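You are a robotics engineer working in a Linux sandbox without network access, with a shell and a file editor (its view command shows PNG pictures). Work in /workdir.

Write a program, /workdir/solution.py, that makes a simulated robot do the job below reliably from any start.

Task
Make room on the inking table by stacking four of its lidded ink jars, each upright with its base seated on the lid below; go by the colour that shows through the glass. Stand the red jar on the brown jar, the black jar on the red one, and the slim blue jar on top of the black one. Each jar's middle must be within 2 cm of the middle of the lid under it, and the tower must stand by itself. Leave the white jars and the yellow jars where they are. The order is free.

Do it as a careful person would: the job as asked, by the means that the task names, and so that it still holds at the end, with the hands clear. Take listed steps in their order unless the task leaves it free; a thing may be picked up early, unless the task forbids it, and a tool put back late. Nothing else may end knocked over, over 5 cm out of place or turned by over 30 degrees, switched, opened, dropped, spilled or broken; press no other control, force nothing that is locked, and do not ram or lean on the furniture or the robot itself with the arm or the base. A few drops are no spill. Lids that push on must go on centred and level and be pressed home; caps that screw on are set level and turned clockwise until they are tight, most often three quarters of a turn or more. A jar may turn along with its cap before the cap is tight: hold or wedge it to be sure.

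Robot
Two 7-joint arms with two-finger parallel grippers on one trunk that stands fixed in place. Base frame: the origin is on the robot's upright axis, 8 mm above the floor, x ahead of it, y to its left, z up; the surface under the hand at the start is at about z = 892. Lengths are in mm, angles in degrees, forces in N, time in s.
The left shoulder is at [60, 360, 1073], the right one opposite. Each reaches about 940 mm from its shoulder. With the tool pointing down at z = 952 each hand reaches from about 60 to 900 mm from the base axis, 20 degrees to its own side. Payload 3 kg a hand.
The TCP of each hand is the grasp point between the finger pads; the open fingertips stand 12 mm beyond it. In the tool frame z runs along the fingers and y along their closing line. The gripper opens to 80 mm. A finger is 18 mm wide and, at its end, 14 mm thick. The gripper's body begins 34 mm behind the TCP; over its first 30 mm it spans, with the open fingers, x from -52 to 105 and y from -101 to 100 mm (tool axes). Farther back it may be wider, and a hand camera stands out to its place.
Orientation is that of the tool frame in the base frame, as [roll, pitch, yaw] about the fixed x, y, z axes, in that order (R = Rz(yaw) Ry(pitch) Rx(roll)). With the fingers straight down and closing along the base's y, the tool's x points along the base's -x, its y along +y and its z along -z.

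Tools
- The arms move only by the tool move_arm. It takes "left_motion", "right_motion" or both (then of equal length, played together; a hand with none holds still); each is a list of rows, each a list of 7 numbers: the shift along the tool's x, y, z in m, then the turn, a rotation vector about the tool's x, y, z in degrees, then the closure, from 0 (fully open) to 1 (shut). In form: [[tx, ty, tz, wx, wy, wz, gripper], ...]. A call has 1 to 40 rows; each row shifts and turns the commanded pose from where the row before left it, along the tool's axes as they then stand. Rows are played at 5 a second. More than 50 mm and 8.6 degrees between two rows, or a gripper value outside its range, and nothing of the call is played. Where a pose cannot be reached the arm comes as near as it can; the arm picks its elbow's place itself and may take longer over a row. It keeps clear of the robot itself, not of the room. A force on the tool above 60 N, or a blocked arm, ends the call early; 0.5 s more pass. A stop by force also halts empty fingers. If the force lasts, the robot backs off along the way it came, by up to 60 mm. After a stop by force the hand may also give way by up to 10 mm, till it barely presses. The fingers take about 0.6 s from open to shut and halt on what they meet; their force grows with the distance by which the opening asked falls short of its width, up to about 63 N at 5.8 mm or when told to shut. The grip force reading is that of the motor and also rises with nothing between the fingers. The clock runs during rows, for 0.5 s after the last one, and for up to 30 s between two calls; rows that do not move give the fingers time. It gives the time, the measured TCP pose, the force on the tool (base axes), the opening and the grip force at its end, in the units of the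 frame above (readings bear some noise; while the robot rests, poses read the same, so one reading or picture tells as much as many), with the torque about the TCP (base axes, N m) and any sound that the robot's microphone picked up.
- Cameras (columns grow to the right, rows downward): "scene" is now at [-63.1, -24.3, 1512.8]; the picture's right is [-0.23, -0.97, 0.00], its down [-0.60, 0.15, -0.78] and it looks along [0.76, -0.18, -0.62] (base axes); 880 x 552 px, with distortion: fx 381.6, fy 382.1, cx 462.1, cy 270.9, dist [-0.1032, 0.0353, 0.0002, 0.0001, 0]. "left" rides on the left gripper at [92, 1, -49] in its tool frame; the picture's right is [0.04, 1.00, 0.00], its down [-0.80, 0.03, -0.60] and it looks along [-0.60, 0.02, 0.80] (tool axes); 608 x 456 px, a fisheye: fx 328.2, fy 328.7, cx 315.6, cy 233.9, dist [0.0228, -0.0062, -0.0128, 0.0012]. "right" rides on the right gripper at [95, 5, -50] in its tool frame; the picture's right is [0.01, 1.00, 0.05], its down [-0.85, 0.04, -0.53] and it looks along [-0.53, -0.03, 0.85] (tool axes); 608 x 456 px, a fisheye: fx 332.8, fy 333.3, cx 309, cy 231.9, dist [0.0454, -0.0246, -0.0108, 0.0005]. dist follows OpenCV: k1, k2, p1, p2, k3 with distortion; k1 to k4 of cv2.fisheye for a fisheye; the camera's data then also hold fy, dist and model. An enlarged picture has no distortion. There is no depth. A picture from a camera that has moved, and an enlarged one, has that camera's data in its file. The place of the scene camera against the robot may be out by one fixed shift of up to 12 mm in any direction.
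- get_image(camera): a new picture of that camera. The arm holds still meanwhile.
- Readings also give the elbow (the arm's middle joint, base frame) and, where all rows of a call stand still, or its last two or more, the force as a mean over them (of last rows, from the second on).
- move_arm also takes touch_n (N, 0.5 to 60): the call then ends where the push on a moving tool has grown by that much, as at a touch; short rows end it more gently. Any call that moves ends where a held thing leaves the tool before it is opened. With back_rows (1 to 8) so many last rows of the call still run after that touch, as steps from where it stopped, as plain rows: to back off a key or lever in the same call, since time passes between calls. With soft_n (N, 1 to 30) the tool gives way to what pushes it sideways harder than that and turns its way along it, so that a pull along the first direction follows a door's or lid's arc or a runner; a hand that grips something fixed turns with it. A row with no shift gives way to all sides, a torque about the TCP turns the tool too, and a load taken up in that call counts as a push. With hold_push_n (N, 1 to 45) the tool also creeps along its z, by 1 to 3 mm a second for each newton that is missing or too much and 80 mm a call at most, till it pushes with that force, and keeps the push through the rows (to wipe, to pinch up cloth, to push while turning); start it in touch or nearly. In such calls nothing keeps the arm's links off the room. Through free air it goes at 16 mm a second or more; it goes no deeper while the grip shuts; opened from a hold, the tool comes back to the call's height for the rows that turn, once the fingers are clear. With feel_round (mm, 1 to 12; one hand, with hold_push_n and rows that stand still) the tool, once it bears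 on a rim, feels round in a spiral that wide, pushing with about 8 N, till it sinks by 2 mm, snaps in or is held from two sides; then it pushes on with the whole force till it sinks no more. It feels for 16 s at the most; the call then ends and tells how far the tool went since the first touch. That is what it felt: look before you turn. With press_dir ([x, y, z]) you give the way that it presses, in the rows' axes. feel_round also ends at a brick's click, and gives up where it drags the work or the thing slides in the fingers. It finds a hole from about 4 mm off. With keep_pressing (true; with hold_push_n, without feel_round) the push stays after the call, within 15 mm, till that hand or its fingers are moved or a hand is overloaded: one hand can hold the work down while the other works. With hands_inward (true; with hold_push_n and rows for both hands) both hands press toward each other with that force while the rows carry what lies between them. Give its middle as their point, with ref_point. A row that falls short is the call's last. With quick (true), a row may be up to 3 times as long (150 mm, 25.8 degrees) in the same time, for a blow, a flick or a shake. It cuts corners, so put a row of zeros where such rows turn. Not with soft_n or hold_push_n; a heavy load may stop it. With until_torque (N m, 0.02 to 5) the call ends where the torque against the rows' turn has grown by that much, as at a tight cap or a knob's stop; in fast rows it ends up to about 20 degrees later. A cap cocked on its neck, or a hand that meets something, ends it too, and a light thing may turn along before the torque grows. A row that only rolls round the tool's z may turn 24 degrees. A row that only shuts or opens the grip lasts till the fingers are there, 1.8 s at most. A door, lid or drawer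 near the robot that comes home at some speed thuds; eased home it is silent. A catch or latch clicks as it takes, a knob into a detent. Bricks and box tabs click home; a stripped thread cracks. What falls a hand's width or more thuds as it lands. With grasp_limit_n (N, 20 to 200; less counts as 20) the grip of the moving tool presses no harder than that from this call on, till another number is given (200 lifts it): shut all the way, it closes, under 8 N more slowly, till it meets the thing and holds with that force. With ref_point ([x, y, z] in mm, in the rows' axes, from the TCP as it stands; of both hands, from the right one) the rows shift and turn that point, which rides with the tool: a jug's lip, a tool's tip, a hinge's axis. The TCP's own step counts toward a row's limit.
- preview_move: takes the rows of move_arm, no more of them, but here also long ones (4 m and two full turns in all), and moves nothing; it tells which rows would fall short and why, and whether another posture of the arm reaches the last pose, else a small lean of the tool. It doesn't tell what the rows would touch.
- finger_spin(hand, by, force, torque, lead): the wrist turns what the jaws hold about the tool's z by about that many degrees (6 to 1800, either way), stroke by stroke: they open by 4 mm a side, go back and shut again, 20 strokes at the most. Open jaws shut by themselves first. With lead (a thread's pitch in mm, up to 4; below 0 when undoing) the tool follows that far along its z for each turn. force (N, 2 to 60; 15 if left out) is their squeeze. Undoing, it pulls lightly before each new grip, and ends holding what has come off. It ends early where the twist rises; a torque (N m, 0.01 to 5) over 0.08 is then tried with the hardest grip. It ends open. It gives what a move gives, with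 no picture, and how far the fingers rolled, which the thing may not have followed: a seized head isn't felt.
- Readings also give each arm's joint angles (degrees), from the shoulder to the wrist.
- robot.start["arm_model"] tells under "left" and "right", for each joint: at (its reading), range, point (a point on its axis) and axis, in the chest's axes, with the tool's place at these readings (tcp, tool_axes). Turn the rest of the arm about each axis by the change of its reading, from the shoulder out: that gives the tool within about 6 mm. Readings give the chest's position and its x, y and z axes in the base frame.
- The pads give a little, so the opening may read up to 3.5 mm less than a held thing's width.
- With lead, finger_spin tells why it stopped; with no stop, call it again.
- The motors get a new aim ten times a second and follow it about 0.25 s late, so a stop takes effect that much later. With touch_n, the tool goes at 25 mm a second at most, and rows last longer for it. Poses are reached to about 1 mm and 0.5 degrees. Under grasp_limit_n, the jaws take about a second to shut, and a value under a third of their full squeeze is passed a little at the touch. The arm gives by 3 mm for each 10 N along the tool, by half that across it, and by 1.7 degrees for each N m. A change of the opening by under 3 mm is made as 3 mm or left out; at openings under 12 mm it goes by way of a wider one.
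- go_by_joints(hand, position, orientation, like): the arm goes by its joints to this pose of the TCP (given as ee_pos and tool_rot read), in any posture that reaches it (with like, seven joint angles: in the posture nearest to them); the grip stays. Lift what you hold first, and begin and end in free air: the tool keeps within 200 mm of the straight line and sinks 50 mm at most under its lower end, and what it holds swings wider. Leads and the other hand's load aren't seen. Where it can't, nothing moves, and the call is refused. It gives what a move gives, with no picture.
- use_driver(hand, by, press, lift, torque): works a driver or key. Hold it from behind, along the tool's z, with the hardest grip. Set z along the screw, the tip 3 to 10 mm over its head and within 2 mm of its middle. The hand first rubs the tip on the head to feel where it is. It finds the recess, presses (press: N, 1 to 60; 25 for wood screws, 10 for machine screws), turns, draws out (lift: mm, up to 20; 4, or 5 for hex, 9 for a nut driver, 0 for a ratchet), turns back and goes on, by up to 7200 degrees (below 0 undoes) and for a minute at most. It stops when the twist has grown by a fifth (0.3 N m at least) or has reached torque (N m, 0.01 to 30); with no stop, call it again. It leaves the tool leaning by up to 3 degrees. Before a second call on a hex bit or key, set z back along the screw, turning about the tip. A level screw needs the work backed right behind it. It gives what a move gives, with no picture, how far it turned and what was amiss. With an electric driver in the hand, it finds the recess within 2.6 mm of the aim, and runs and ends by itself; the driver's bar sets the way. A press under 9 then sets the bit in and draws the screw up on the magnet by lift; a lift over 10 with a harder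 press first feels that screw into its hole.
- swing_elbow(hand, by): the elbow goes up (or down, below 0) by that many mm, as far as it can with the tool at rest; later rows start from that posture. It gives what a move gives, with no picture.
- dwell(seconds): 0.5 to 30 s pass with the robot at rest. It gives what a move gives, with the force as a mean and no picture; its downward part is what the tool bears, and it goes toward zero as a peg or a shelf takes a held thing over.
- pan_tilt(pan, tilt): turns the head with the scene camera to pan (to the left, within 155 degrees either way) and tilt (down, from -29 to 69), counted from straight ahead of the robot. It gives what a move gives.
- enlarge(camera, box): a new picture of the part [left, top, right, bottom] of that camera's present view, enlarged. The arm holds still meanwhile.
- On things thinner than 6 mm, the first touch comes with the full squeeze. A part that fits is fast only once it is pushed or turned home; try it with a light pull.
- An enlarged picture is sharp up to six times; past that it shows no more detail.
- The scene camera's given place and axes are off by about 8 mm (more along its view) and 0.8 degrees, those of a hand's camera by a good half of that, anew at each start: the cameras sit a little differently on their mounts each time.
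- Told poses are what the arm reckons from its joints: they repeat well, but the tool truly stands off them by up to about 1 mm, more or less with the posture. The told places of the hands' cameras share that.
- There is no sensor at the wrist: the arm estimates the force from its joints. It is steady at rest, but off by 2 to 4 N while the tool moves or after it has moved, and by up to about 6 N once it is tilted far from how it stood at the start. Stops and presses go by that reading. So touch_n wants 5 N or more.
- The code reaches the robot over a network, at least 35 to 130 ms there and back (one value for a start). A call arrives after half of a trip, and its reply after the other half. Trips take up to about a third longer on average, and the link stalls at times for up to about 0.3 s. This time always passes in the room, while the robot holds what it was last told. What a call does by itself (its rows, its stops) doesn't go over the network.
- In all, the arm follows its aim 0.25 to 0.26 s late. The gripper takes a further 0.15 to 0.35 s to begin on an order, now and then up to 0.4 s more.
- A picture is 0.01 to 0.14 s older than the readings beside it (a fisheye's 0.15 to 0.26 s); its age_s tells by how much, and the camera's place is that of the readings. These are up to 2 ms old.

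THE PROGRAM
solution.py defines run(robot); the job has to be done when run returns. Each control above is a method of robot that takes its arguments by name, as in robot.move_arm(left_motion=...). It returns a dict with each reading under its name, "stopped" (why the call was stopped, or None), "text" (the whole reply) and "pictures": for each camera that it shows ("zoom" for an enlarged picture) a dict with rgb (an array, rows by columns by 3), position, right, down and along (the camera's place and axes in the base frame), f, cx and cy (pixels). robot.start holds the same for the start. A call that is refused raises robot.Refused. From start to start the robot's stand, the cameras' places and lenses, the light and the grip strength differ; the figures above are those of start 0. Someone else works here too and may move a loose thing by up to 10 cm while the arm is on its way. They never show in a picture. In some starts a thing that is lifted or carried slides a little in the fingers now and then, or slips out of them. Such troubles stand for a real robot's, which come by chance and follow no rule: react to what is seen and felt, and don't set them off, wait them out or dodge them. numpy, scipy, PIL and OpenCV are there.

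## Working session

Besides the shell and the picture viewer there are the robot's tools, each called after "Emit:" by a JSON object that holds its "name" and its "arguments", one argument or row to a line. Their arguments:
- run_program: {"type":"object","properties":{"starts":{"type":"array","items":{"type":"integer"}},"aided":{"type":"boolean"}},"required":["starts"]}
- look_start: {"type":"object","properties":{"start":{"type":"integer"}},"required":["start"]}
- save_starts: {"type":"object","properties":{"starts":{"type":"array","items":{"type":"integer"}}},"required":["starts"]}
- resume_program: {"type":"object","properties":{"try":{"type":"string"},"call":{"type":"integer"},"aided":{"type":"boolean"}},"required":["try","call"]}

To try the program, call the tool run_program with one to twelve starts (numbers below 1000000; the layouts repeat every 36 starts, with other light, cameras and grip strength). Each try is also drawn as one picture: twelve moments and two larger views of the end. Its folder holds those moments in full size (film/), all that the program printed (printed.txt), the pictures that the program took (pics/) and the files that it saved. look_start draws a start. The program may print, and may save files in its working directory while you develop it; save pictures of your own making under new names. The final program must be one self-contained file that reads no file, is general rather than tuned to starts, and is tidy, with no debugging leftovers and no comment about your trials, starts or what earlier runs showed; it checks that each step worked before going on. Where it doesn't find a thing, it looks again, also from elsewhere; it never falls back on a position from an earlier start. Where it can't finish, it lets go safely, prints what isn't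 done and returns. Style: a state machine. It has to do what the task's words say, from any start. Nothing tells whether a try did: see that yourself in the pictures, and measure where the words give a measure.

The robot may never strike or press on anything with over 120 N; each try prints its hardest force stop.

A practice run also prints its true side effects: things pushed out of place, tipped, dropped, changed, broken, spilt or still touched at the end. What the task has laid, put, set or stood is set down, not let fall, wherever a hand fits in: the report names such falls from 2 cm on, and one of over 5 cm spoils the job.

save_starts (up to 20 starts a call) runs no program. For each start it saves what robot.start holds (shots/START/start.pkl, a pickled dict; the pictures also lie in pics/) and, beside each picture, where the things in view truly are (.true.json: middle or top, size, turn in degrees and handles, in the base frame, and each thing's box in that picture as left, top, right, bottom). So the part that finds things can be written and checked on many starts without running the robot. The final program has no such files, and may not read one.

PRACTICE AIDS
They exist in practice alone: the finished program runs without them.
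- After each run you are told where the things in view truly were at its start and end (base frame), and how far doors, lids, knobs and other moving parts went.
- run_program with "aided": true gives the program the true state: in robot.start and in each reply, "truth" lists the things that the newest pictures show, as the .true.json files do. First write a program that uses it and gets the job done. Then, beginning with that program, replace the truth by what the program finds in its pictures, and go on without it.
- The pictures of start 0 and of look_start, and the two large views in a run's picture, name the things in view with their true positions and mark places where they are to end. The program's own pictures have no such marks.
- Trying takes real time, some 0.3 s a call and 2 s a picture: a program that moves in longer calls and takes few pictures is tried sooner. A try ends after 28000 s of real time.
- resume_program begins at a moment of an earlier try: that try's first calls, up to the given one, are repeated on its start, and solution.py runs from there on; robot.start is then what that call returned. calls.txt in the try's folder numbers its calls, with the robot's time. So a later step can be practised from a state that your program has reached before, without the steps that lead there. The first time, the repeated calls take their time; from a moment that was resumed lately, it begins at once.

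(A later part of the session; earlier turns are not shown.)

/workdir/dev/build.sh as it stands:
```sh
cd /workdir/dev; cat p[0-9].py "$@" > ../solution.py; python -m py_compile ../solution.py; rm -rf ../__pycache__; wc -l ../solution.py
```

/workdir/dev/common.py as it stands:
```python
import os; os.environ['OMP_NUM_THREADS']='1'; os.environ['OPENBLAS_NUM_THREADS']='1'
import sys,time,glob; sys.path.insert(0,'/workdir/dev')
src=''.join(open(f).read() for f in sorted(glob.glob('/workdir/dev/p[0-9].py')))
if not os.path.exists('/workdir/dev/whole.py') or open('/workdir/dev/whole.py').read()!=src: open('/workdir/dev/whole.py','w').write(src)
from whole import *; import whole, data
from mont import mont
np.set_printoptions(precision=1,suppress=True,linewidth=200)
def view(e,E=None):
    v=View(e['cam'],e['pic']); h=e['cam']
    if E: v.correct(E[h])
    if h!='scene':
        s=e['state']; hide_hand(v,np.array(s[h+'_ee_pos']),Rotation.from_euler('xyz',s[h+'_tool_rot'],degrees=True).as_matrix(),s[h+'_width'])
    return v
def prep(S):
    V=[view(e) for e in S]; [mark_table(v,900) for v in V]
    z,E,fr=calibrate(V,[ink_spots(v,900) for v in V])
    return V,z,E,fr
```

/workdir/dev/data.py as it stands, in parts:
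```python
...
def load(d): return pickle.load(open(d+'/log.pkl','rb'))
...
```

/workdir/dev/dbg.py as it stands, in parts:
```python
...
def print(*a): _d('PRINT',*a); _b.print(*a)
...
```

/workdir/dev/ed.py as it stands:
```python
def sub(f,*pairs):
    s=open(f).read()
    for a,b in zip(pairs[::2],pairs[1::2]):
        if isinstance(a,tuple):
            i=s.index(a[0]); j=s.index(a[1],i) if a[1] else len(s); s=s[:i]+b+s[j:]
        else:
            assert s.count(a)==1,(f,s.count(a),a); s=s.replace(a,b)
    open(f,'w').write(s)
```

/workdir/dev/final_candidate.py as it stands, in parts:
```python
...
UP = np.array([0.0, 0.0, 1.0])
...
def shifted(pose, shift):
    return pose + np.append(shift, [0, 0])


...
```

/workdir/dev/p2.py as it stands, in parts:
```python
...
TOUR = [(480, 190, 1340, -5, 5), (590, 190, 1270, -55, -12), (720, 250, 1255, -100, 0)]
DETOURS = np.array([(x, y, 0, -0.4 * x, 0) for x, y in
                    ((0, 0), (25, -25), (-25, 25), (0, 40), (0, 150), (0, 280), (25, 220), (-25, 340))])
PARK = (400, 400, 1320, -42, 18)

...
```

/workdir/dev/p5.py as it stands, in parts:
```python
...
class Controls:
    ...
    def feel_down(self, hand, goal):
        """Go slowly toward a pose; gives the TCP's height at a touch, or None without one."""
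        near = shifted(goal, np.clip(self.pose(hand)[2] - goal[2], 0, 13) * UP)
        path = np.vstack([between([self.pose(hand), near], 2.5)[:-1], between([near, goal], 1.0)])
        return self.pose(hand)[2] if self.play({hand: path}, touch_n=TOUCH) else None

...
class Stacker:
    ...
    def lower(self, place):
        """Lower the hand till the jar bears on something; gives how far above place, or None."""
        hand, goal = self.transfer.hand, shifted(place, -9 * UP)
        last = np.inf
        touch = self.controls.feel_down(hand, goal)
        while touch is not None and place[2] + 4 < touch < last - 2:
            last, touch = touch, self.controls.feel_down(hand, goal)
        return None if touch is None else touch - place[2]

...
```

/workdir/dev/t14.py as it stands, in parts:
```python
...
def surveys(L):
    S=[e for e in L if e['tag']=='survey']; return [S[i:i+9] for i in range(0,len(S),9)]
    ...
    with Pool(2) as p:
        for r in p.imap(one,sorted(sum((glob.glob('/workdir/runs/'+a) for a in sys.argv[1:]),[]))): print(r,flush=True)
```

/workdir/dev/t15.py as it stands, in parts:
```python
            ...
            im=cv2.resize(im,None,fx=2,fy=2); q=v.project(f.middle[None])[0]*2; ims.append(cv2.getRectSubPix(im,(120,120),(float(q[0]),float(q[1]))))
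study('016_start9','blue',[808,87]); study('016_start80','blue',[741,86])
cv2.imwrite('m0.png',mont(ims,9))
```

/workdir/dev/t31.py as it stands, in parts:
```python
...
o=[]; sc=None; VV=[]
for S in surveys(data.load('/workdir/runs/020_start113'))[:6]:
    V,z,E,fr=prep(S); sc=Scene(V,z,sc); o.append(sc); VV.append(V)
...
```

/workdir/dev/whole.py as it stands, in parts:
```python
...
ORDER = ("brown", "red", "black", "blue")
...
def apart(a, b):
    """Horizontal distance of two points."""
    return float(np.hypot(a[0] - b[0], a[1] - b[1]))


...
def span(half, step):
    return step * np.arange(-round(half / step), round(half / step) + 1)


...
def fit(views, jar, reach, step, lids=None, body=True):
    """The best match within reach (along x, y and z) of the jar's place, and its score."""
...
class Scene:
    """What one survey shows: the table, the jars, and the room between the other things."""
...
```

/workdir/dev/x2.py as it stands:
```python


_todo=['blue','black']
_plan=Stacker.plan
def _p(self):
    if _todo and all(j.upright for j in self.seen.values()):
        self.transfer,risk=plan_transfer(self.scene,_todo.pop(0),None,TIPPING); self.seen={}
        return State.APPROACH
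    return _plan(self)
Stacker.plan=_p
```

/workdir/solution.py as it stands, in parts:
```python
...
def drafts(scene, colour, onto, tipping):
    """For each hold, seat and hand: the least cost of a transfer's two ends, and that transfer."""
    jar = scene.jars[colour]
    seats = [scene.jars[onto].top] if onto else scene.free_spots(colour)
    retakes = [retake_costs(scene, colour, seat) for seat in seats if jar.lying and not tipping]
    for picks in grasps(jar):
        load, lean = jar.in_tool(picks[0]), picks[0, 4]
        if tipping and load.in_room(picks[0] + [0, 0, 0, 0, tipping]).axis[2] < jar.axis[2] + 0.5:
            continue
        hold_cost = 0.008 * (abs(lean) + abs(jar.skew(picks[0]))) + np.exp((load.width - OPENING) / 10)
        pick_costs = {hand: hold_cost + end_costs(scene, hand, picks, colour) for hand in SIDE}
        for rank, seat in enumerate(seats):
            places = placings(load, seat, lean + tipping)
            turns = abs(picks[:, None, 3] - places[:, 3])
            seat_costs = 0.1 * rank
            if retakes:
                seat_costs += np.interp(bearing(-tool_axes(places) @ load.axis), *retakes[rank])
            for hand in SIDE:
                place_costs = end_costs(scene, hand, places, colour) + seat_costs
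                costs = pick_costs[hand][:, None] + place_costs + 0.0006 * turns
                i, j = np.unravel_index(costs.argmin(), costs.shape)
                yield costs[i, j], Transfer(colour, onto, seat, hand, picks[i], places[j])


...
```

View /tmp/a.png

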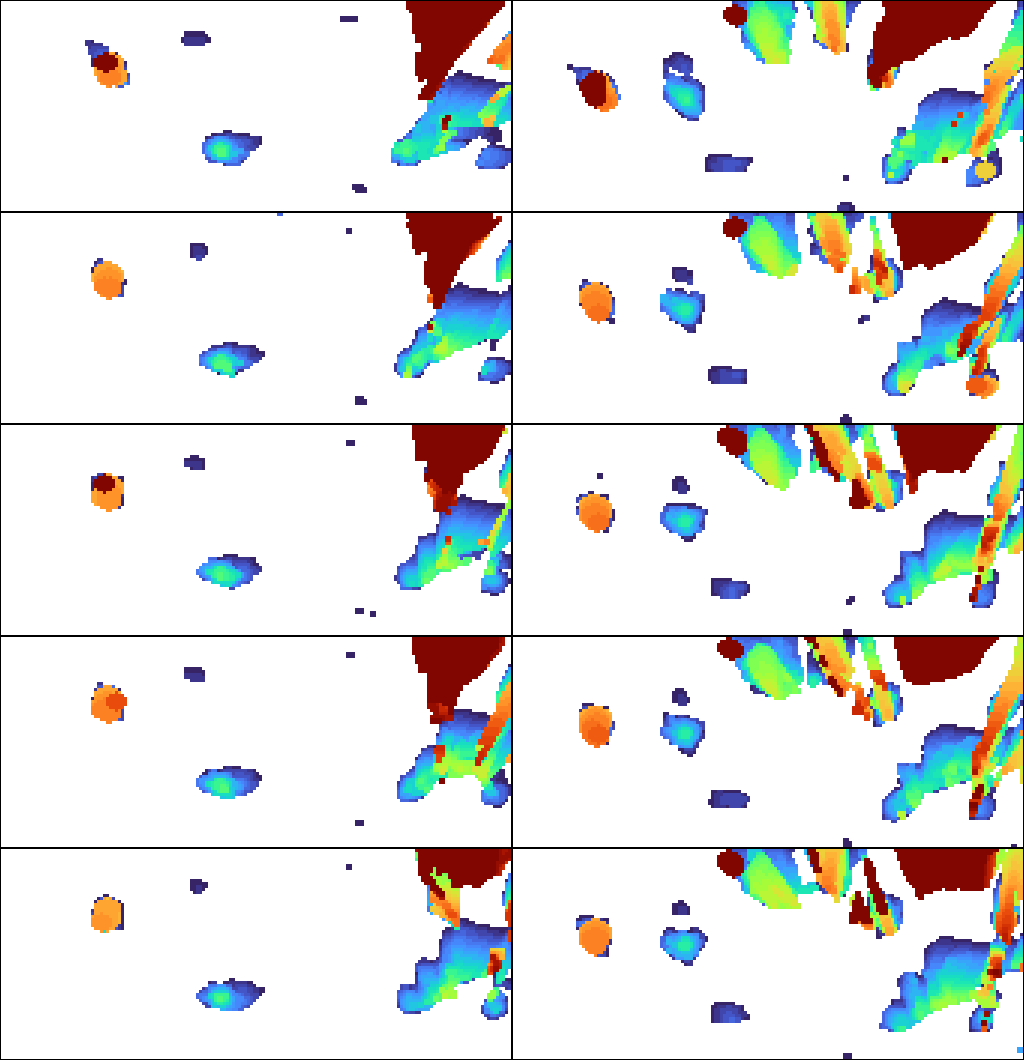

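```bash
cd /workdir/dev; cat > t35.py <<'E'
from t14 import *
def f(d):
    L=data.load('/workdir/runs/'+d); sc=None; out=[]; n=0
    for S in surveys(L):
        if len(S)<9 or n>=5: continue
        V,z,E,fr=prep(S); s=Scene(V,z,sc)
        T=dict(zip(data.NAMES,[t for t in S[-1]['truth'] if t['name']=='ink jar'][:4]))
        for c in ORDER:
            j=s.jars.get(c)
            if j is None: out.append('NO-%s(tilt %d)'%(c,T[c]['tilt'])); n+=1
            elif not j.upright or T[c]['tilt']>20:
                n+=1; k=[i for i,e in enumerate(L) if e is S[-1]][0]; cl=''
                if k+1<len(L) and L[k+1]['tag']=='grasp': cl=' close %.2f'%fit([view(L[k+1],E)],j,(6,6,0),1,j.lid+span(1,.5))[1]
                out.append('%s tilt %d/%d err %.1f%s'%(c,round(np.degrees(np.arccos(j.axis[2]))),T[c]['tilt'],apart(j.middle,T[c]['centre']),cl))
        if len(s.jars)==4: sc=s
    return d+': '+'; '.join(out)
with Pool(2) as p:
    for r in p.imap(f,['023_start113','017_start49','016_start9','021_start118','019_start54','020_start113','017_start55','016_start80']): print(r,flush=True)
E
time python t35.py
```

```text
023_start113: red tilt 90/90 err 2.2 close 0.60; red tilt 98/98 err 1.4 close 0.48; red tilt 98/98 err 2.2 close 0.50; red tilt 98/98 err 1.4 close 0.48; blue tilt 90/90 err 3.0
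017_start49: black tilt 90/90 err 2.2 close 0.57; blue tilt 90/90 err 2.2 close 0.64; blue tilt 90/91 err 2.0 close 0.60
016_start9: red tilt 180/180 err 0.0 close 0.64; red tilt 98/96 err 3.6 close 0.56; blue tilt 90/90 err 2.2 close 0.59; blue tilt 90/90 err 2.2; blue tilt 90/90 err 2.2
021_start118: blue tilt 90/90 err 0.0 close 0.58; blue tilt 90/91 err 1.0 close 0.55
019_start54: black tilt 90/90 err 3.6 close 0.50; black tilt 90/90 err 2.2 close 0.60
020_start113: black tilt 90/90 err 1.4 close 0.44; black tilt 90/90 err 2.2; black tilt 90/90 err 2.0; black tilt 90/90 err 2.2; black tilt 90/90 err 1.4
017_start55: blue tilt 90/90 err 1.0 close 0.56
016_start80: blue tilt 90/90 err 1.0 close 0.40; blue tilt 90/91 err 1.0; blue tilt 90/91 err 1.0; blue tilt 90/91 err 1.0; blue tilt 90/91 err 1.0
real	7m11.364s
user	12m31.078s
sys	0m2.756s
```

```bash
cd /workdir/dev; cat > e4.py <<'E'
from ed import sub
sub('p2.py',('DETOURS = np','PARK = (400'),'''DETOURS = np.array([  # changes to the tour, for looking again from elsewhere
    (0, 0, 0, 0, 0), (25, -25, 0, -10, 0), (-25, 25, 0, 10, 0), (0, 80, 0, 0, 0),
    (0, 150, 0, 0, 0), (0, 280, 0, 0, 0), (25, 220, 0, -10, 0), (-25, 340, 0, 10, 0),
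])
''')
E
python e4.py; sh build.sh dbg.py; sed -n 18,28p p2.py
```

```text
1279 ../solution.py
TOUR = [(480, 190, 1340, -5, 5), (590, 190, 1270, -55, -12), (720, 250, 1255, -100, 0)]
DETOURS = np.array([  # changes to the tour, for looking again from elsewhere
    (0, 0, 0, 0, 0), (25, -25, 0, -10, 0), (-25, 25, 0, 10, 0), (0, 80, 0, 0, 0),
    (0, 150, 0, 0, 0), (0, 280, 0, 0, 0), (25, 220, 0, -10, 0), (-25, 340, 0, 10, 0),
])
PARK = (400, 400, 1320, -42, 18)


def for_hand(hand, left_pose):
    return np.array(left_pose, float) * [1, SIDE[hand], 1, SIDE[hand], 1]
```

Emit:
{"name": "run_program", "arguments": {
  "starts": [113,118,9,111],
  "aided": true
}}

```text
start 113: the program ran to its end; ended at 214 s after 128 calls; force stops 0; side effects: none; picture: runs/025_start113/film.png
truly, at the start (base frame, mm): ink jar middle [646.0, -103.0, 929.0], turned 8.0 degrees; ink jar middle [660.0, -265.0, 929.0], turned -8.0 degrees; ink jar middle [830.0, -167.0, 931.0], turned -3.0 degrees; ink jar middle [775.0, -33.0, 936.0], turned -8.0 degrees; hard ground bottle middle [621.0, 90.0, 970.0], turned -44.0 degrees; lid middle [610.0, -415.0, 965.0], turned 6.0 degrees; lid middle [660.0, -265.0, 955.0], turned -8.0 degrees; ink jar middle [610.0, -415.0, 934.0], turned 6.0 degrees; lid middle [775.0, -33.0, 970.0], turned -8.0 degrees; lid middle [646.0, -103.0, 955.0], turned 8.0 degrees; lid middle [846.0, 392.0, 1127.0], turned 41.0 degrees; lid middle [675.0, -463.0, 960.0], turned -28.0 degrees; ink jar middle [675.0, -463.0, 931.0], turned -28.0 degrees; drawing ink bottle middle [846.0, 392.0, 1016.0], turned 41.0 degrees
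truly, at the end (base frame, mm): ink jar middle [660.0, -264.0, 990.0], turned -21.0 degrees; ink jar middle [660.0, -265.0, 929.0], turned -8.0 degrees; ink jar middle [660.0, -262.0, 1054.0], turned -24.0 degrees; ink jar middle [658.0, -263.0, 1126.0], turned -8.0 degrees; lid middle [658.0, -263.0, 1159.0], turned -8.0 degrees; lid middle [660.0, -262.0, 1083.0], turned -24.0 degrees; lid middle [610.0, -415.0, 965.0], turned 6.0 degrees; lid middle [660.0, -264.0, 1016.0], turned -21.0 degrees; ink jar middle [610.0, -415.0, 934.0], turned 6.0 degrees
truly, parts that move: water spray bottle trigger turns from 0 (shut) to 20 (open) degrees: -0 at the start, -0 to -0 on the way, -0 at the end
Done: the red jar stands on the brown one, 2 mm off its middle.
Done: the black jar stands on the red one, 1 mm off its middle.
Done: the blue jar stands on the black one, 3 mm off its middle.

start 118: the program ran to its end; ended at 228 s after 128 calls; force stops 0; side effects: none; picture: runs/025_start118/film.png
truly, at the start (base frame, mm): ink jar middle [616.0, 22.0, 923.0], turned 16.0 degrees; ink jar middle [638.0, -142.0, 923.0], turned -19.0 degrees; ink jar middle [777.0, -35.0, 925.0], turned 1.0 degrees; ink jar middle [755.0, 92.0, 930.0], turned 11.0 degrees; lid middle [589.0, 146.0, 1087.0], turned -77.0 degrees; vegetable oil bottle middle [589.0, 146.0, 993.0], turned -77.0 degrees; lid middle [594.0, -291.0, 959.0], turned 10.0 degrees; lid middle [661.0, -335.0, 954.0], turned -24.0 degrees; lid middle [638.0, -142.0, 949.0], turned -19.0 degrees; water spray bottle trigger middle [857.0, -333.0, 1074.0], turned to -0.0 degrees (shut 0.0, open 20.0); ink jar middle [594.0, -291.0, 928.0], turned 10.0 degrees; ink jar middle [661.0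, -335.0, 925.0], turned -24.0 degrees; lid middle [616.0, 22.0, 949.0], turned 16.0 degrees; lid middle [755.0, 92.0, 964.0], turned 11.0 degrees; water spray bottle middle [874.0, -308.0, 1006.0], turned 55.0 degrees; lid middle [777.0, -35.0, 954.0], turned 1.0 degrees
truly, at the end (base frame, mm): ink jar middle [637.0, -142.0, 984.0], turned 31.0 degrees; ink jar middle [638.0, -142.0, 923.0], turned -19.0 degrees; ink jar middle [637.0, -143.0, 1048.0], turned -30.0 degrees; ink jar middle [637.0, -144.0, 1120.0], turned 2.0 degrees; lid middle [637.0, -144.0, 1153.0], turned 2.0 degrees; lid middle [589.0, 146.0, 1087.0], turned -77.0 degrees; lid middle [594.0, -291.0, 959.0], turned 10.0 degrees; lid middle [637.0, -143.0, 1077.0], turned -30.0 degrees; lid middle [764.0, 514.0, 1101.0], turned -27.0 degrees; lid middle [597.0, -522.0, 939.0], turned 23.0 degrees
truly, parts that move: water spray bottle trigger turns from 0 (shut) to 20 (open) degrees: -0 at the start, -0 to -0 on the way, -0 at the end
Done: the red jar stands on the brown one, 1 mm off its middle.
Done: the black jar stands on the red one, 1 mm off its middle.
Done: the blue jar stands on the black one, 1 mm off its middle.

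start 9: the program ran to its end; ended at 202 s after 128 calls; force stops 0; side effects: none; picture: runs/025_start9/film.png
truly, at the start (base frame, mm): ink jar middle [677.0, -96.0, 932.0], turned -12.0 degrees; ink jar middle [674.0, -257.0, 932.0], turned -31.0 degrees; ink jar middle [828.0, -158.0, 934.0], turned -19.0 degrees; ink jar middle [787.0, -4.0, 939.0], turned 12.0 degrees; lid middle [634.0, -402.0, 968.0], turned 9.0 degrees; lid middle [674.0, -257.0, 958.0], turned -31.0 degrees; ink jar middle [634.0, -402.0, 937.0], turned 9.0 degrees; lid middle [701.0, -447.0, 963.0], turned -26.0 degrees; ink jar middle [701.0, -447.0, 934.0], turned -26.0 degrees; lid middle [677.0, -96.0, 958.0], turned -12.0 degrees; lid middle [845.0, 407.0, 1130.0], turned 13.0 degrees; lid middle [787.0, -4.0, 973.0], turned 12.0 degrees; water spray bottle trigger middle [851.0, -433.0, 1083.0], turned to -0.0 degrees (shut 0.0, open 20.0); lid middle [631.0, -632.0, 948.0], turned 21.0 degrees; ink jar middle [631.0, -632.0, 927.0], turned 21.0 degrees; lid middle [828.0, -158.0, 963.0], turned -19.0 degrees
truly, at the end (base frame, mm): ink jar middle [674.0, -256.0, 993.0], turned -27.0 degrees; ink jar middle [675.0, -257.0, 932.0], turned -31.0 degrees; ink jar middle [673.0, -255.0, 1057.0], turned -29.0 degrees; ink jar middle [670.0, -254.0, 1129.0], turned 13.0 degrees; lid middle [670.0, -254.0, 1162.0], turned 13.0 degrees; lid middle [673.0, -255.0, 1086.0], turned -29.0 degrees; lid middle [634.0, -402.0, 968.0], turned 9.0 degrees; lid middle [674.0, -256.0, 1019.0], turned -27.0 degrees
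truly, parts that move: water spray bottle trigger turns from 0 (shut) to 20 (open) degrees: -0 at the start, -0 to -0 on the way, -0 at the end
Done: the red jar stands on the brown one, 1 mm off its middle.
Done: the black jar stands on the red one, 1 mm off its middle.
Done: the blue jar stands on the black one, 4 mm off its middle.

start 111: the program ran to its end; ended at 205 s after 128 calls; force stops 0; side effects: none; picture: runs/025_start111/film.png
truly, at the start (base frame, mm): ink jar middle [661.0, -28.0, 936.0], turned 8.0 degrees; ink jar middle [666.0, -176.0, 936.0], turned -10.0 degrees; ink jar middle [819.0, -105.0, 939.0], turned -17.0 degrees; ink jar middle [775.0, 34.0, 944.0], turned 0.0 degrees; lid middle [624.0, -348.0, 972.0], turned 10.0 degrees; lid middle [691.0, -391.0, 967.0], turned -24.0 degrees; ink jar middle [624.0, -348.0, 941.0], turned 10.0 degrees; ink jar middle [691.0, -391.0, 939.0], turned -24.0 degrees; lid middle [666.0, -176.0, 962.0], turned -10.0 degrees; lid middle [820.0, 467.0, 1148.0], turned 38.0 degrees; water spray bottle trigger middle [890.0, -342.0, 1087.0], turned to -0.0 degrees (shut 0.0, open 20.0); lid middle [775.0, 34.0, 977.0], turned 0.0 degrees; lid middle [627.0, -578.0, 952.0], turned 23.0 degrees; lid middle [661.0, -28.0, 962.0], turned 8.0 degrees; ink jar middle [627.0, -578.0, 931.0], turned 23.0 degrees; drawing ink bottle middle [820.0, 467.0, 1030.0], turned 38.0 degrees
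truly, at the end (base frame, mm): ink jar middle [665.0, -176.0, 998.0], turned -22.0 degrees; ink jar middle [666.0, -176.0, 936.0], turned -10.0 degrees; ink jar middle [665.0, -176.0, 1062.0], turned -17.0 degrees; ink jar middle [664.0, -177.0, 1133.0], turned 0.0 degrees; lid middle [664.0, -177.0, 1167.0], turned 0.0 degrees; lid middle [624.0, -348.0, 972.0], turned 10.0 degrees; lid middle [665.0, -176.0, 1090.0], turned -17.0 degrees; ink jar middle [624.0, -348.0, 941.0], turned 10.0 degrees
truly, parts that move: water spray bottle trigger turns from 0 (shut) to 20 (open) degrees: -0 at the start, -0 to -0 on the way, -0 at the end
Done: the red jar stands on the brown one, 1 mm off its middle.
Done: the black jar stands on the red one, 0 mm off its middle.
Done: the blue jar stands on the black one, 2 mm off its middle.
```

```bash
cd /workdir/dev; sh build.sh dbg.py x2.py
```

```text
1289 ../solution.py
```

Emit:
{"name": "run_program", "arguments": {
  "starts": [55,108],
  "aided": true
}}

```text
start 55: the program crashed; ended at 15 s after 17 calls; force stops 0; side effects: none; picture: runs/026_start55/film.png
truly, at the start (base frame, mm): ink jar middle [649.0, 85.0, 928.0], turned 13.0 degrees; ink jar middle [676.0, -77.0, 928.0], turned -6.0 degrees; ink jar middle [811.0, 39.0, 930.0], turned -13.0 degrees; ink jar middle [766.0, 168.0, 935.0], turned 12.0 degrees; lid middle [655.0, -244.0, 964.0], turned 18.0 degrees; lid middle [676.0, -77.0, 954.0], turned -6.0 degrees; ink jar middle [655.0, -244.0, 933.0], turned 18.0 degrees; lid middle [649.0, 85.0, 954.0], turned 13.0 degrees; lid middle [728.0, -279.0, 959.0], turned -17.0 degrees; lid middle [766.0, 168.0, 969.0], turned 12.0 degrees; ink jar middle [728.0, -279.0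, 930.0], turned -17.0 degrees; lid middle [719.0, 585.0, 1124.0], turned -40.0 degrees; lid middle [811.0, 39.0, 959.0], turned -13.0 degrees; drawing ink bottle middle [719.0, 585.0, 1014.0], turned -40.0 degrees; lid middle [688.0, -472.0, 944.0], turned 30.0 degrees
truly, at the end (base frame, mm): ink jar middle [649.0, 85.0, 928.0], turned 13.0 degrees; ink jar middle [676.0, -77.0, 928.0], turned -6.0 degrees; ink jar middle [811.0, 39.0, 930.0], turned -13.0 degrees; ink jar middle [766.0, 168.0, 935.0], turned 12.0 degrees; lid middle [719.0, 585.0, 1124.0], turned -40.0 degrees
truly, parts that move: water spray bottle trigger turns from 0 (shut) to 20 (open) degrees: -0 at the start, -0 to -0 on the way, -0 at the end
Traceback (most recent call last):
  File "solution.py", line 1278, in run
    try: _run(robot)
         ~~~~^^^^^^^
  File "solution.py", line 1233, in run
    Stacker(robot).run()
    ~~~~~~~~~~~~~~~~~~^^
  File "solution.py", line 993, in run
    state = getattr(self, state.name.lower())()
  File "solution.py", line 1259, in g
    r=f(*a,**k)
  File "solution.py", line 1102, in approach
    self.travel(self.transfer.hover, FAST)
                ^^^^^^^^^^^^^^^^^^^
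AttributeError: 'NoneType' object has no attribute 'hover'

start 108: the program crashed; ended at 16 s after 17 calls; force stops 0; side effects: none; picture: runs/026_start108/film.png
truly, at the start (base frame, mm): ink jar middle [670.0, -58.0, 921.0], turned -7.0 degrees; ink jar middle [681.0, -192.0, 921.0], turned -19.0 degrees; ink jar middle [831.0, -127.0, 923.0], turned 9.0 degrees; ink jar middle [788.0, 30.0, 928.0], turned 10.0 degrees; lid middle [634.0, -363.0, 957.0], turned 8.0 degrees; lid middle [670.0, -58.0, 947.0], turned -7.0 degrees; lid middle [788.0, 30.0, 962.0], turned 10.0 degrees; ink jar middle [634.0, -363.0, 926.0], turned 8.0 degrees; lid middle [700.0, -408.0, 952.0], turned -26.0 degrees; lid middle [681.0, -192.0, 947.0], turned -19.0 degrees; ink jar middle [700.0, -408.0, 923.0], turned -26.0 degrees; water spray bottle trigger middle [857.0, -398.0, 1072.0], turned to -0.0 degrees (shut 0.0, open 20.0); lid middle [630.0, -593.0, 937.0], turned 21.0 degrees; ink jar middle [630.0, -593.0, 916.0], turned 21.0 degrees; lid middle [831.0, -127.0, 952.0], turned 9.0 degrees
truly, at the end (base frame, mm): ink jar middle [670.0, -58.0, 921.0], turned -7.0 degrees; ink jar middle [681.0, -192.0, 921.0], turned -19.0 degrees; ink jar middle [831.0, -127.0, 923.0], turned 9.0 degrees; ink jar middle [788.0, 30.0, 928.0], turned 10.0 degrees; lid middle [634.0, -363.0, 957.0], turned 8.0 degrees
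truly, parts that move: water spray bottle trigger turns from 0 (shut) to 20 (open) degrees: -0 at the start, -0 to -0 on the way, -0 at the end
Traceback (most recent call last):
  File "solution.py", line 1278, in run
    try: _run(robot)
         ~~~~^^^^^^^
  File "solution.py", line 1233, in run
    Stacker(robot).run()
    ~~~~~~~~~~~~~~~~~~^^
  File "solution.py", line 993, in run
    state = getattr(self, state.name.lower())()
  File "solution.py", line 1259, in g
    r=f(*a,**k)
  File "solution.py", line 1102, in approach
    self.travel(self.transfer.hover, FAST)
                ^^^^^^^^^^^^^^^^^^^
AttributeError: 'NoneType' object has no attribute 'hover'
```

```bash
cd /workdir/dev; sh build.sh dbg.py x2.py; sed -i 's/        if tipping and load.in_room/        if tipping and not jar.upright and load.in_room/' ../solution.py; grep -c "not jar.upright and load" ../solution.py
```

```text
1289 ../solution.py
1
```

Emit:
{"name": "run_program", "arguments": {
  "starts": [55,108],
  "aided": true
}}

```text
start 55: the program ran to its end; ended at 448 s after 232 calls; force stops 0; side effects: none; picture: runs/027_start55/film.png
truly, at the start (base frame, mm): ink jar middle [649.0, 85.0, 928.0], turned 13.0 degrees; ink jar middle [676.0, -77.0, 928.0], turned -6.0 degrees; ink jar middle [811.0, 39.0, 930.0], turned -13.0 degrees; ink jar middle [766.0, 168.0, 935.0], turned 12.0 degrees; lid middle [655.0, -244.0, 964.0], turned 18.0 degrees; lid middle [676.0, -77.0, 954.0], turned -6.0 degrees; ink jar middle [655.0, -244.0, 933.0], turned 18.0 degrees; lid middle [649.0, 85.0, 954.0], turned 13.0 degrees; lid middle [728.0, -279.0, 959.0], turned -17.0 degrees; lid middle [766.0, 168.0, 969.0], turned 12.0 degrees; ink jar middle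 [728.0, -279.0, 930.0], turned -17.0 degrees; lid middle [719.0, 585.0, 1124.0], turned -40.0 degrees; lid middle [811.0, 39.0, 959.0], turned -13.0 degrees; drawing ink bottle middle [719.0, 585.0, 1014.0], turned -40.0 degrees; lid middle [688.0, -472.0, 944.0], turned 30.0 degrees
truly, at the end (base frame, mm): ink jar middle [677.0, -78.0, 989.0], turned 10.0 degrees; ink jar middle [676.0, -77.0, 928.0], turned -6.0 degrees; ink jar middle [678.0, -79.0, 1053.0], turned -4.0 degrees; ink jar middle [678.0, -79.0, 1125.0], turned 8.0 degrees; lid middle [719.0, 585.0, 1124.0], turned -40.0 degrees
truly, parts that move: water spray bottle trigger turns from 0 (shut) to 20 (open) degrees: -0 at the start, -0 to -0 on the way, -0 at the end
CARRY: the blue jar has slipped
Done: the red jar stands on the brown one, 1 mm off its middle.
Done: the black jar stands on the red one, 2 mm off its middle.
Done: the blue jar stands on the black one, 1 mm off its middle.

start 108: the program ran to its end; ended at 452 s after 242 calls; force stops 0; side effects: none; picture: runs/027_start108/film.png
truly, at the start (base frame, mm): ink jar middle [670.0, -58.0, 921.0], turned -7.0 degrees; ink jar middle [681.0, -192.0, 921.0], turned -19.0 degrees; ink jar middle [831.0, -127.0, 923.0], turned 9.0 degrees; ink jar middle [788.0, 30.0, 928.0], turned 10.0 degrees; lid middle [634.0, -363.0, 957.0], turned 8.0 degrees; lid middle [670.0, -58.0, 947.0], turned -7.0 degrees; lid middle [788.0, 30.0, 962.0], turned 10.0 degrees; ink jar middle [634.0, -363.0, 926.0], turned 8.0 degrees; lid middle [700.0, -408.0, 952.0], turned -26.0 degrees; lid middle [681.0, -192.0, 947.0], turned -19.0 degrees; ink jar middle [700.0, -408.0, 923.0], turned -26.0 degrees;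 water spray bottle trigger middle [857.0, -398.0, 1072.0], turned to -0.0 degrees (shut 0.0, open 20.0); lid middle [630.0, -593.0, 937.0], turned 21.0 degrees; ink jar middle [630.0, -593.0, 916.0], turned 21.0 degrees; lid middle [831.0, -127.0, 952.0], turned 9.0 degrees
truly, at the end (base frame, mm): ink jar middle [680.0, -193.0, 982.0], turned -22.0 degrees; ink jar middle [681.0, -192.0, 921.0], turned -19.0 degrees; ink jar middle [681.0, -193.0, 1046.0], turned 67.0 degrees; ink jar middle [682.0, -192.0, 1118.0], turned 29.0 degrees; lid middle [682.0, -192.0, 1151.0], turned 29.0 degrees; lid middle [681.0, -193.0, 1075.0], turned 67.0 degrees; lid middle [634.0, -363.0, 957.0], turned 8.0 degrees
truly, parts that move: water spray bottle trigger turns from 0 (shut) to 20 (open) degrees: -0 at the start, -0 to -0 on the way, -0 at the end
SET_DOWN: the blue jar didn't meet its seat at the right height
Done: the red jar stands on the brown one, 1 mm off its middle.
Done: the black jar stands on the red one, 1 mm off its middle.
Done: the blue jar stands on the black one, 1 mm off its middle.
```

```bash
cd /workdir/dev; sh build.sh; grep -B16 -A10 "didn't meet" ../runs/027_start108/dbg.txt | sed -E 's/elb \[[^]]*\]//; s/\(\[670.0, -58.0, 921.0\], 0\), \(\[681.0, -192.0, 921.0\], 0\),//' | cut -c1-170; grep plan_transfer ../runs/027_start108/dbg.txt | cut -c20-230 | head -4
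```

```text
1233 ../solution.py
   confirm -> [-0.1 -0.3  0. ]
    40.1 left 37 [790.3  30.3 939.2 -90.   19.9] F [-1.2, 0.4, 1.1] w 80.0 0.1  stopped in row 30 (left hand): the force on the tool changed by as muc 
    41.3 left 3 [788.4  30.3 941.2 -90.   19.9] F [0.5, -0.1, 0.2] w 80.0 0.1   
    43.1 left 4 [788.4  30.3 941.3 -90.   19.9] F [1.1, 0.1, -0.1] w 50.8 21.0   
   pic 10 left [ ([831.0, -127.0, 923.0], 0), ([789.0, 30.0, 928.0], 0)]
STATE carry 43.1
    44.9 left 5 [788.8  31.4 996.5 -90.5  20. ] F [-0.2, -0.5, -1.4] w 50.8 20.9   
   pic 11 left [ ([831.0, -127.0, 923.0], 0), ([789.0, 31.0, 983.0], 0)]
   slide [0. 0. 0.] like 0.46 0.46
    50.4 left 23 [ 588.4 -145.5  969.8 -179.9  -52.1] F [0.9, -2.1, 0.3] w 50.8 21.1   
STATE set_down 50.4
   pic 12 left [ ([831.0, -127.0, 923.0], 0), ([601.0, -145.0, 966.0], 72)]
   slide [0. 0. 0.] like 0.38 0.38
    51.9 left 3 [ 585.4 -143.3  969.7 -179.8  -52.1] F [0.7, -1.6, -1.1] w 50.8 21.2   
    58.1 left 28 [ 584.1 -143.6  922.2 -179.9  -52. ] F [-0.5, -1.2, 2.9] w 50.5 21.1   
   lower -> None
PRINT SET_DOWN: the blue jar didn't meet its seat at the right height
STATE put_back 58.1
    59.5 left 4 [ 584.1 -143.6  922.1 -179.9  -52. ] F [-0.8, -1.3, 2.7] w 50.5 20.5   
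    60.7 left 3 [ 584.4 -143.2  942.  -179.8  -51.8] F [1.0, -1.7, -0.9] w 50.5 21.1   
    66.6 left 26 [790.1  29.6 996.2 -90.3  20.1] F [-0.2, -0.2, -0.7] w 50.5 20.6   
    72.5 left 35 [788.5  31.2 944.8 -89.9  20. ] F [0.0, -0.5, 0.8] w 50.5 21.2  stopped in row 27 (left hand): the force on the tool changed by as muc 
   lower -> 3.5
STATE release 72.5
   pic 13 left [ ([831.0, -127.0, 923.0], 0), ([788.0, 32.0, 932.0], 14)]
    74.1 left 4 [788.5  31.2 944.7 -89.9  20. ] F [-0.4, -0.8, 0.5] w 54.6 0.0   
    75.5 left 4 [787.6  31.5 944.7 -89.9  20. ] F [-0.2, -0.4, -0.6] w 58.6 0.0   
 (Transfer(colour='blue', onto=None, seat=array([ 596. , -144. ,  891.8]), hand='left', pick=array([789.6,  30.6, 938.5, -90. ,  20. ]), place=array([ 587.4, -144. ,  930.3, -180. ,  -52. ])), np.float64(0.40278
 (Transfer(colour='black', onto=None, seat=array([ 604. , -128. ,  892.1]), hand='right', pick=array([ 831. , -127.6,  928.3,   60. ,   15. ]), place=array([ 600.5, -128. ,  931.3,  180. ,  -57. ])), np.float64(
 (Transfer(colour='black', onto=None, seat=array([660. , 272. , 890.7]), hand='left', pick=array([ 620.5, -128. ,  921.1,   -0. ,   16. ]), place=array([661.6, 269.2, 920.7, -60. , -56. ])), np.float64(0.5207255
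 (Transfer(colour='red', onto='brown', seat=array([ 681. , -192.2,  952.8]), hand='right', pick=array([670.2, -57.8, 920.5,  45. ,  -5. ]), place=array([ 681. , -192.2,  980.3,   30. ,   -5. ])), np.float64(0.14
```

```bash
cd /workdir/dev; cat > e5.py <<'E'
from ed import sub
sub('p5.py',
'''        """Lower the hand till the jar bears on something; gives how far above place, or None."""
''','''        """Lower the hand till the jar bears on something; gives how far above place, or None.

        A tilted jar may turn in the fingers before it bears, so the hand feels on a little farther.
        """
''',
'''        touch = self.controls.feel_down(hand, goal)
        while''','''        touch = self.controls.feel_down(hand, goal) or self.controls.feel_down(hand, shifted(goal, -8 * UP))
        while''')
E
python e5.py; sh build.sh; cd ..; diff dev/final_candidate.py solution.py; grep -n -i -E "truth|[^_]open\(|pickle|dbg|debug|trial|start [0-9]|todo|imwrite|\.save" solution.py; awk 'length>110' solution.py | wc -l; md5sum solution.py
```

```text
1236 ../solution.py
253a254,257
> DETOURS = np.array([  # changes to the tour, for looking again from elsewhere
>     (0, 0, 0, 0, 0), (25, -25, 0, -10, 0), (-25, 25, 0, 10, 0), (0, 80, 0, 0, 0),
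>     (0, 150, 0, 0, 0), (0, 280, 0, 0, 0), (25, 220, 0, -10, 0), (-25, 340, 0, 10, 0),
> ])
339a344
> LID_DIP = 0.14  # slope of a jar that lies on its shoulder and its lid
522c527,530
<     """The best match near a place for a jar of like's size, resting on any face, and its score."""
---
>     """The best match near a place for a jar of like's size, and its score.
> 
>     The jar may rest on either end, on its wall, or tipped from its wall onto the lid's rim.
>     """
532c540,541
<     return best(fit(views, posed(jar.middle, axis), (4, 4, 1), 1) for axis in swung(jar.axis, span(12, 3)))
---
>     axes = [unit(axis - dip * UP) for axis in swung(jar.axis, span(12, 3)) for dip in (0, LID_DIP)]
>     return best(fit(views, posed(jar.middle, axis), (4, 4, 1), 1) for axis in axes)
1017c1026
<         detour = 25 * (0, -1, 1)[self.setbacks % 3] * np.array([-1, 1, 0, 0.4, 0])
---
>         detour = DETOURS[self.setbacks % len(DETOURS)]
1151c1160,1163
<         """Lower the hand till the jar bears on something; gives how far above place, or None."""
---
>         """Lower the hand till the jar bears on something; gives how far above place, or None.
> 
>         A tilted jar may turn in the fingers before it bears, so the hand feels on a little farther.
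>         """
1154c1166
<         touch = self.controls.feel_down(hand, goal)
---
>         touch = self.controls.feel_down(hand, goal) or self.controls.feel_down(hand, shifted(goal, -8 * UP))
0
b315b0c0bf811b8b559f140e65c3e953  solution.py
```

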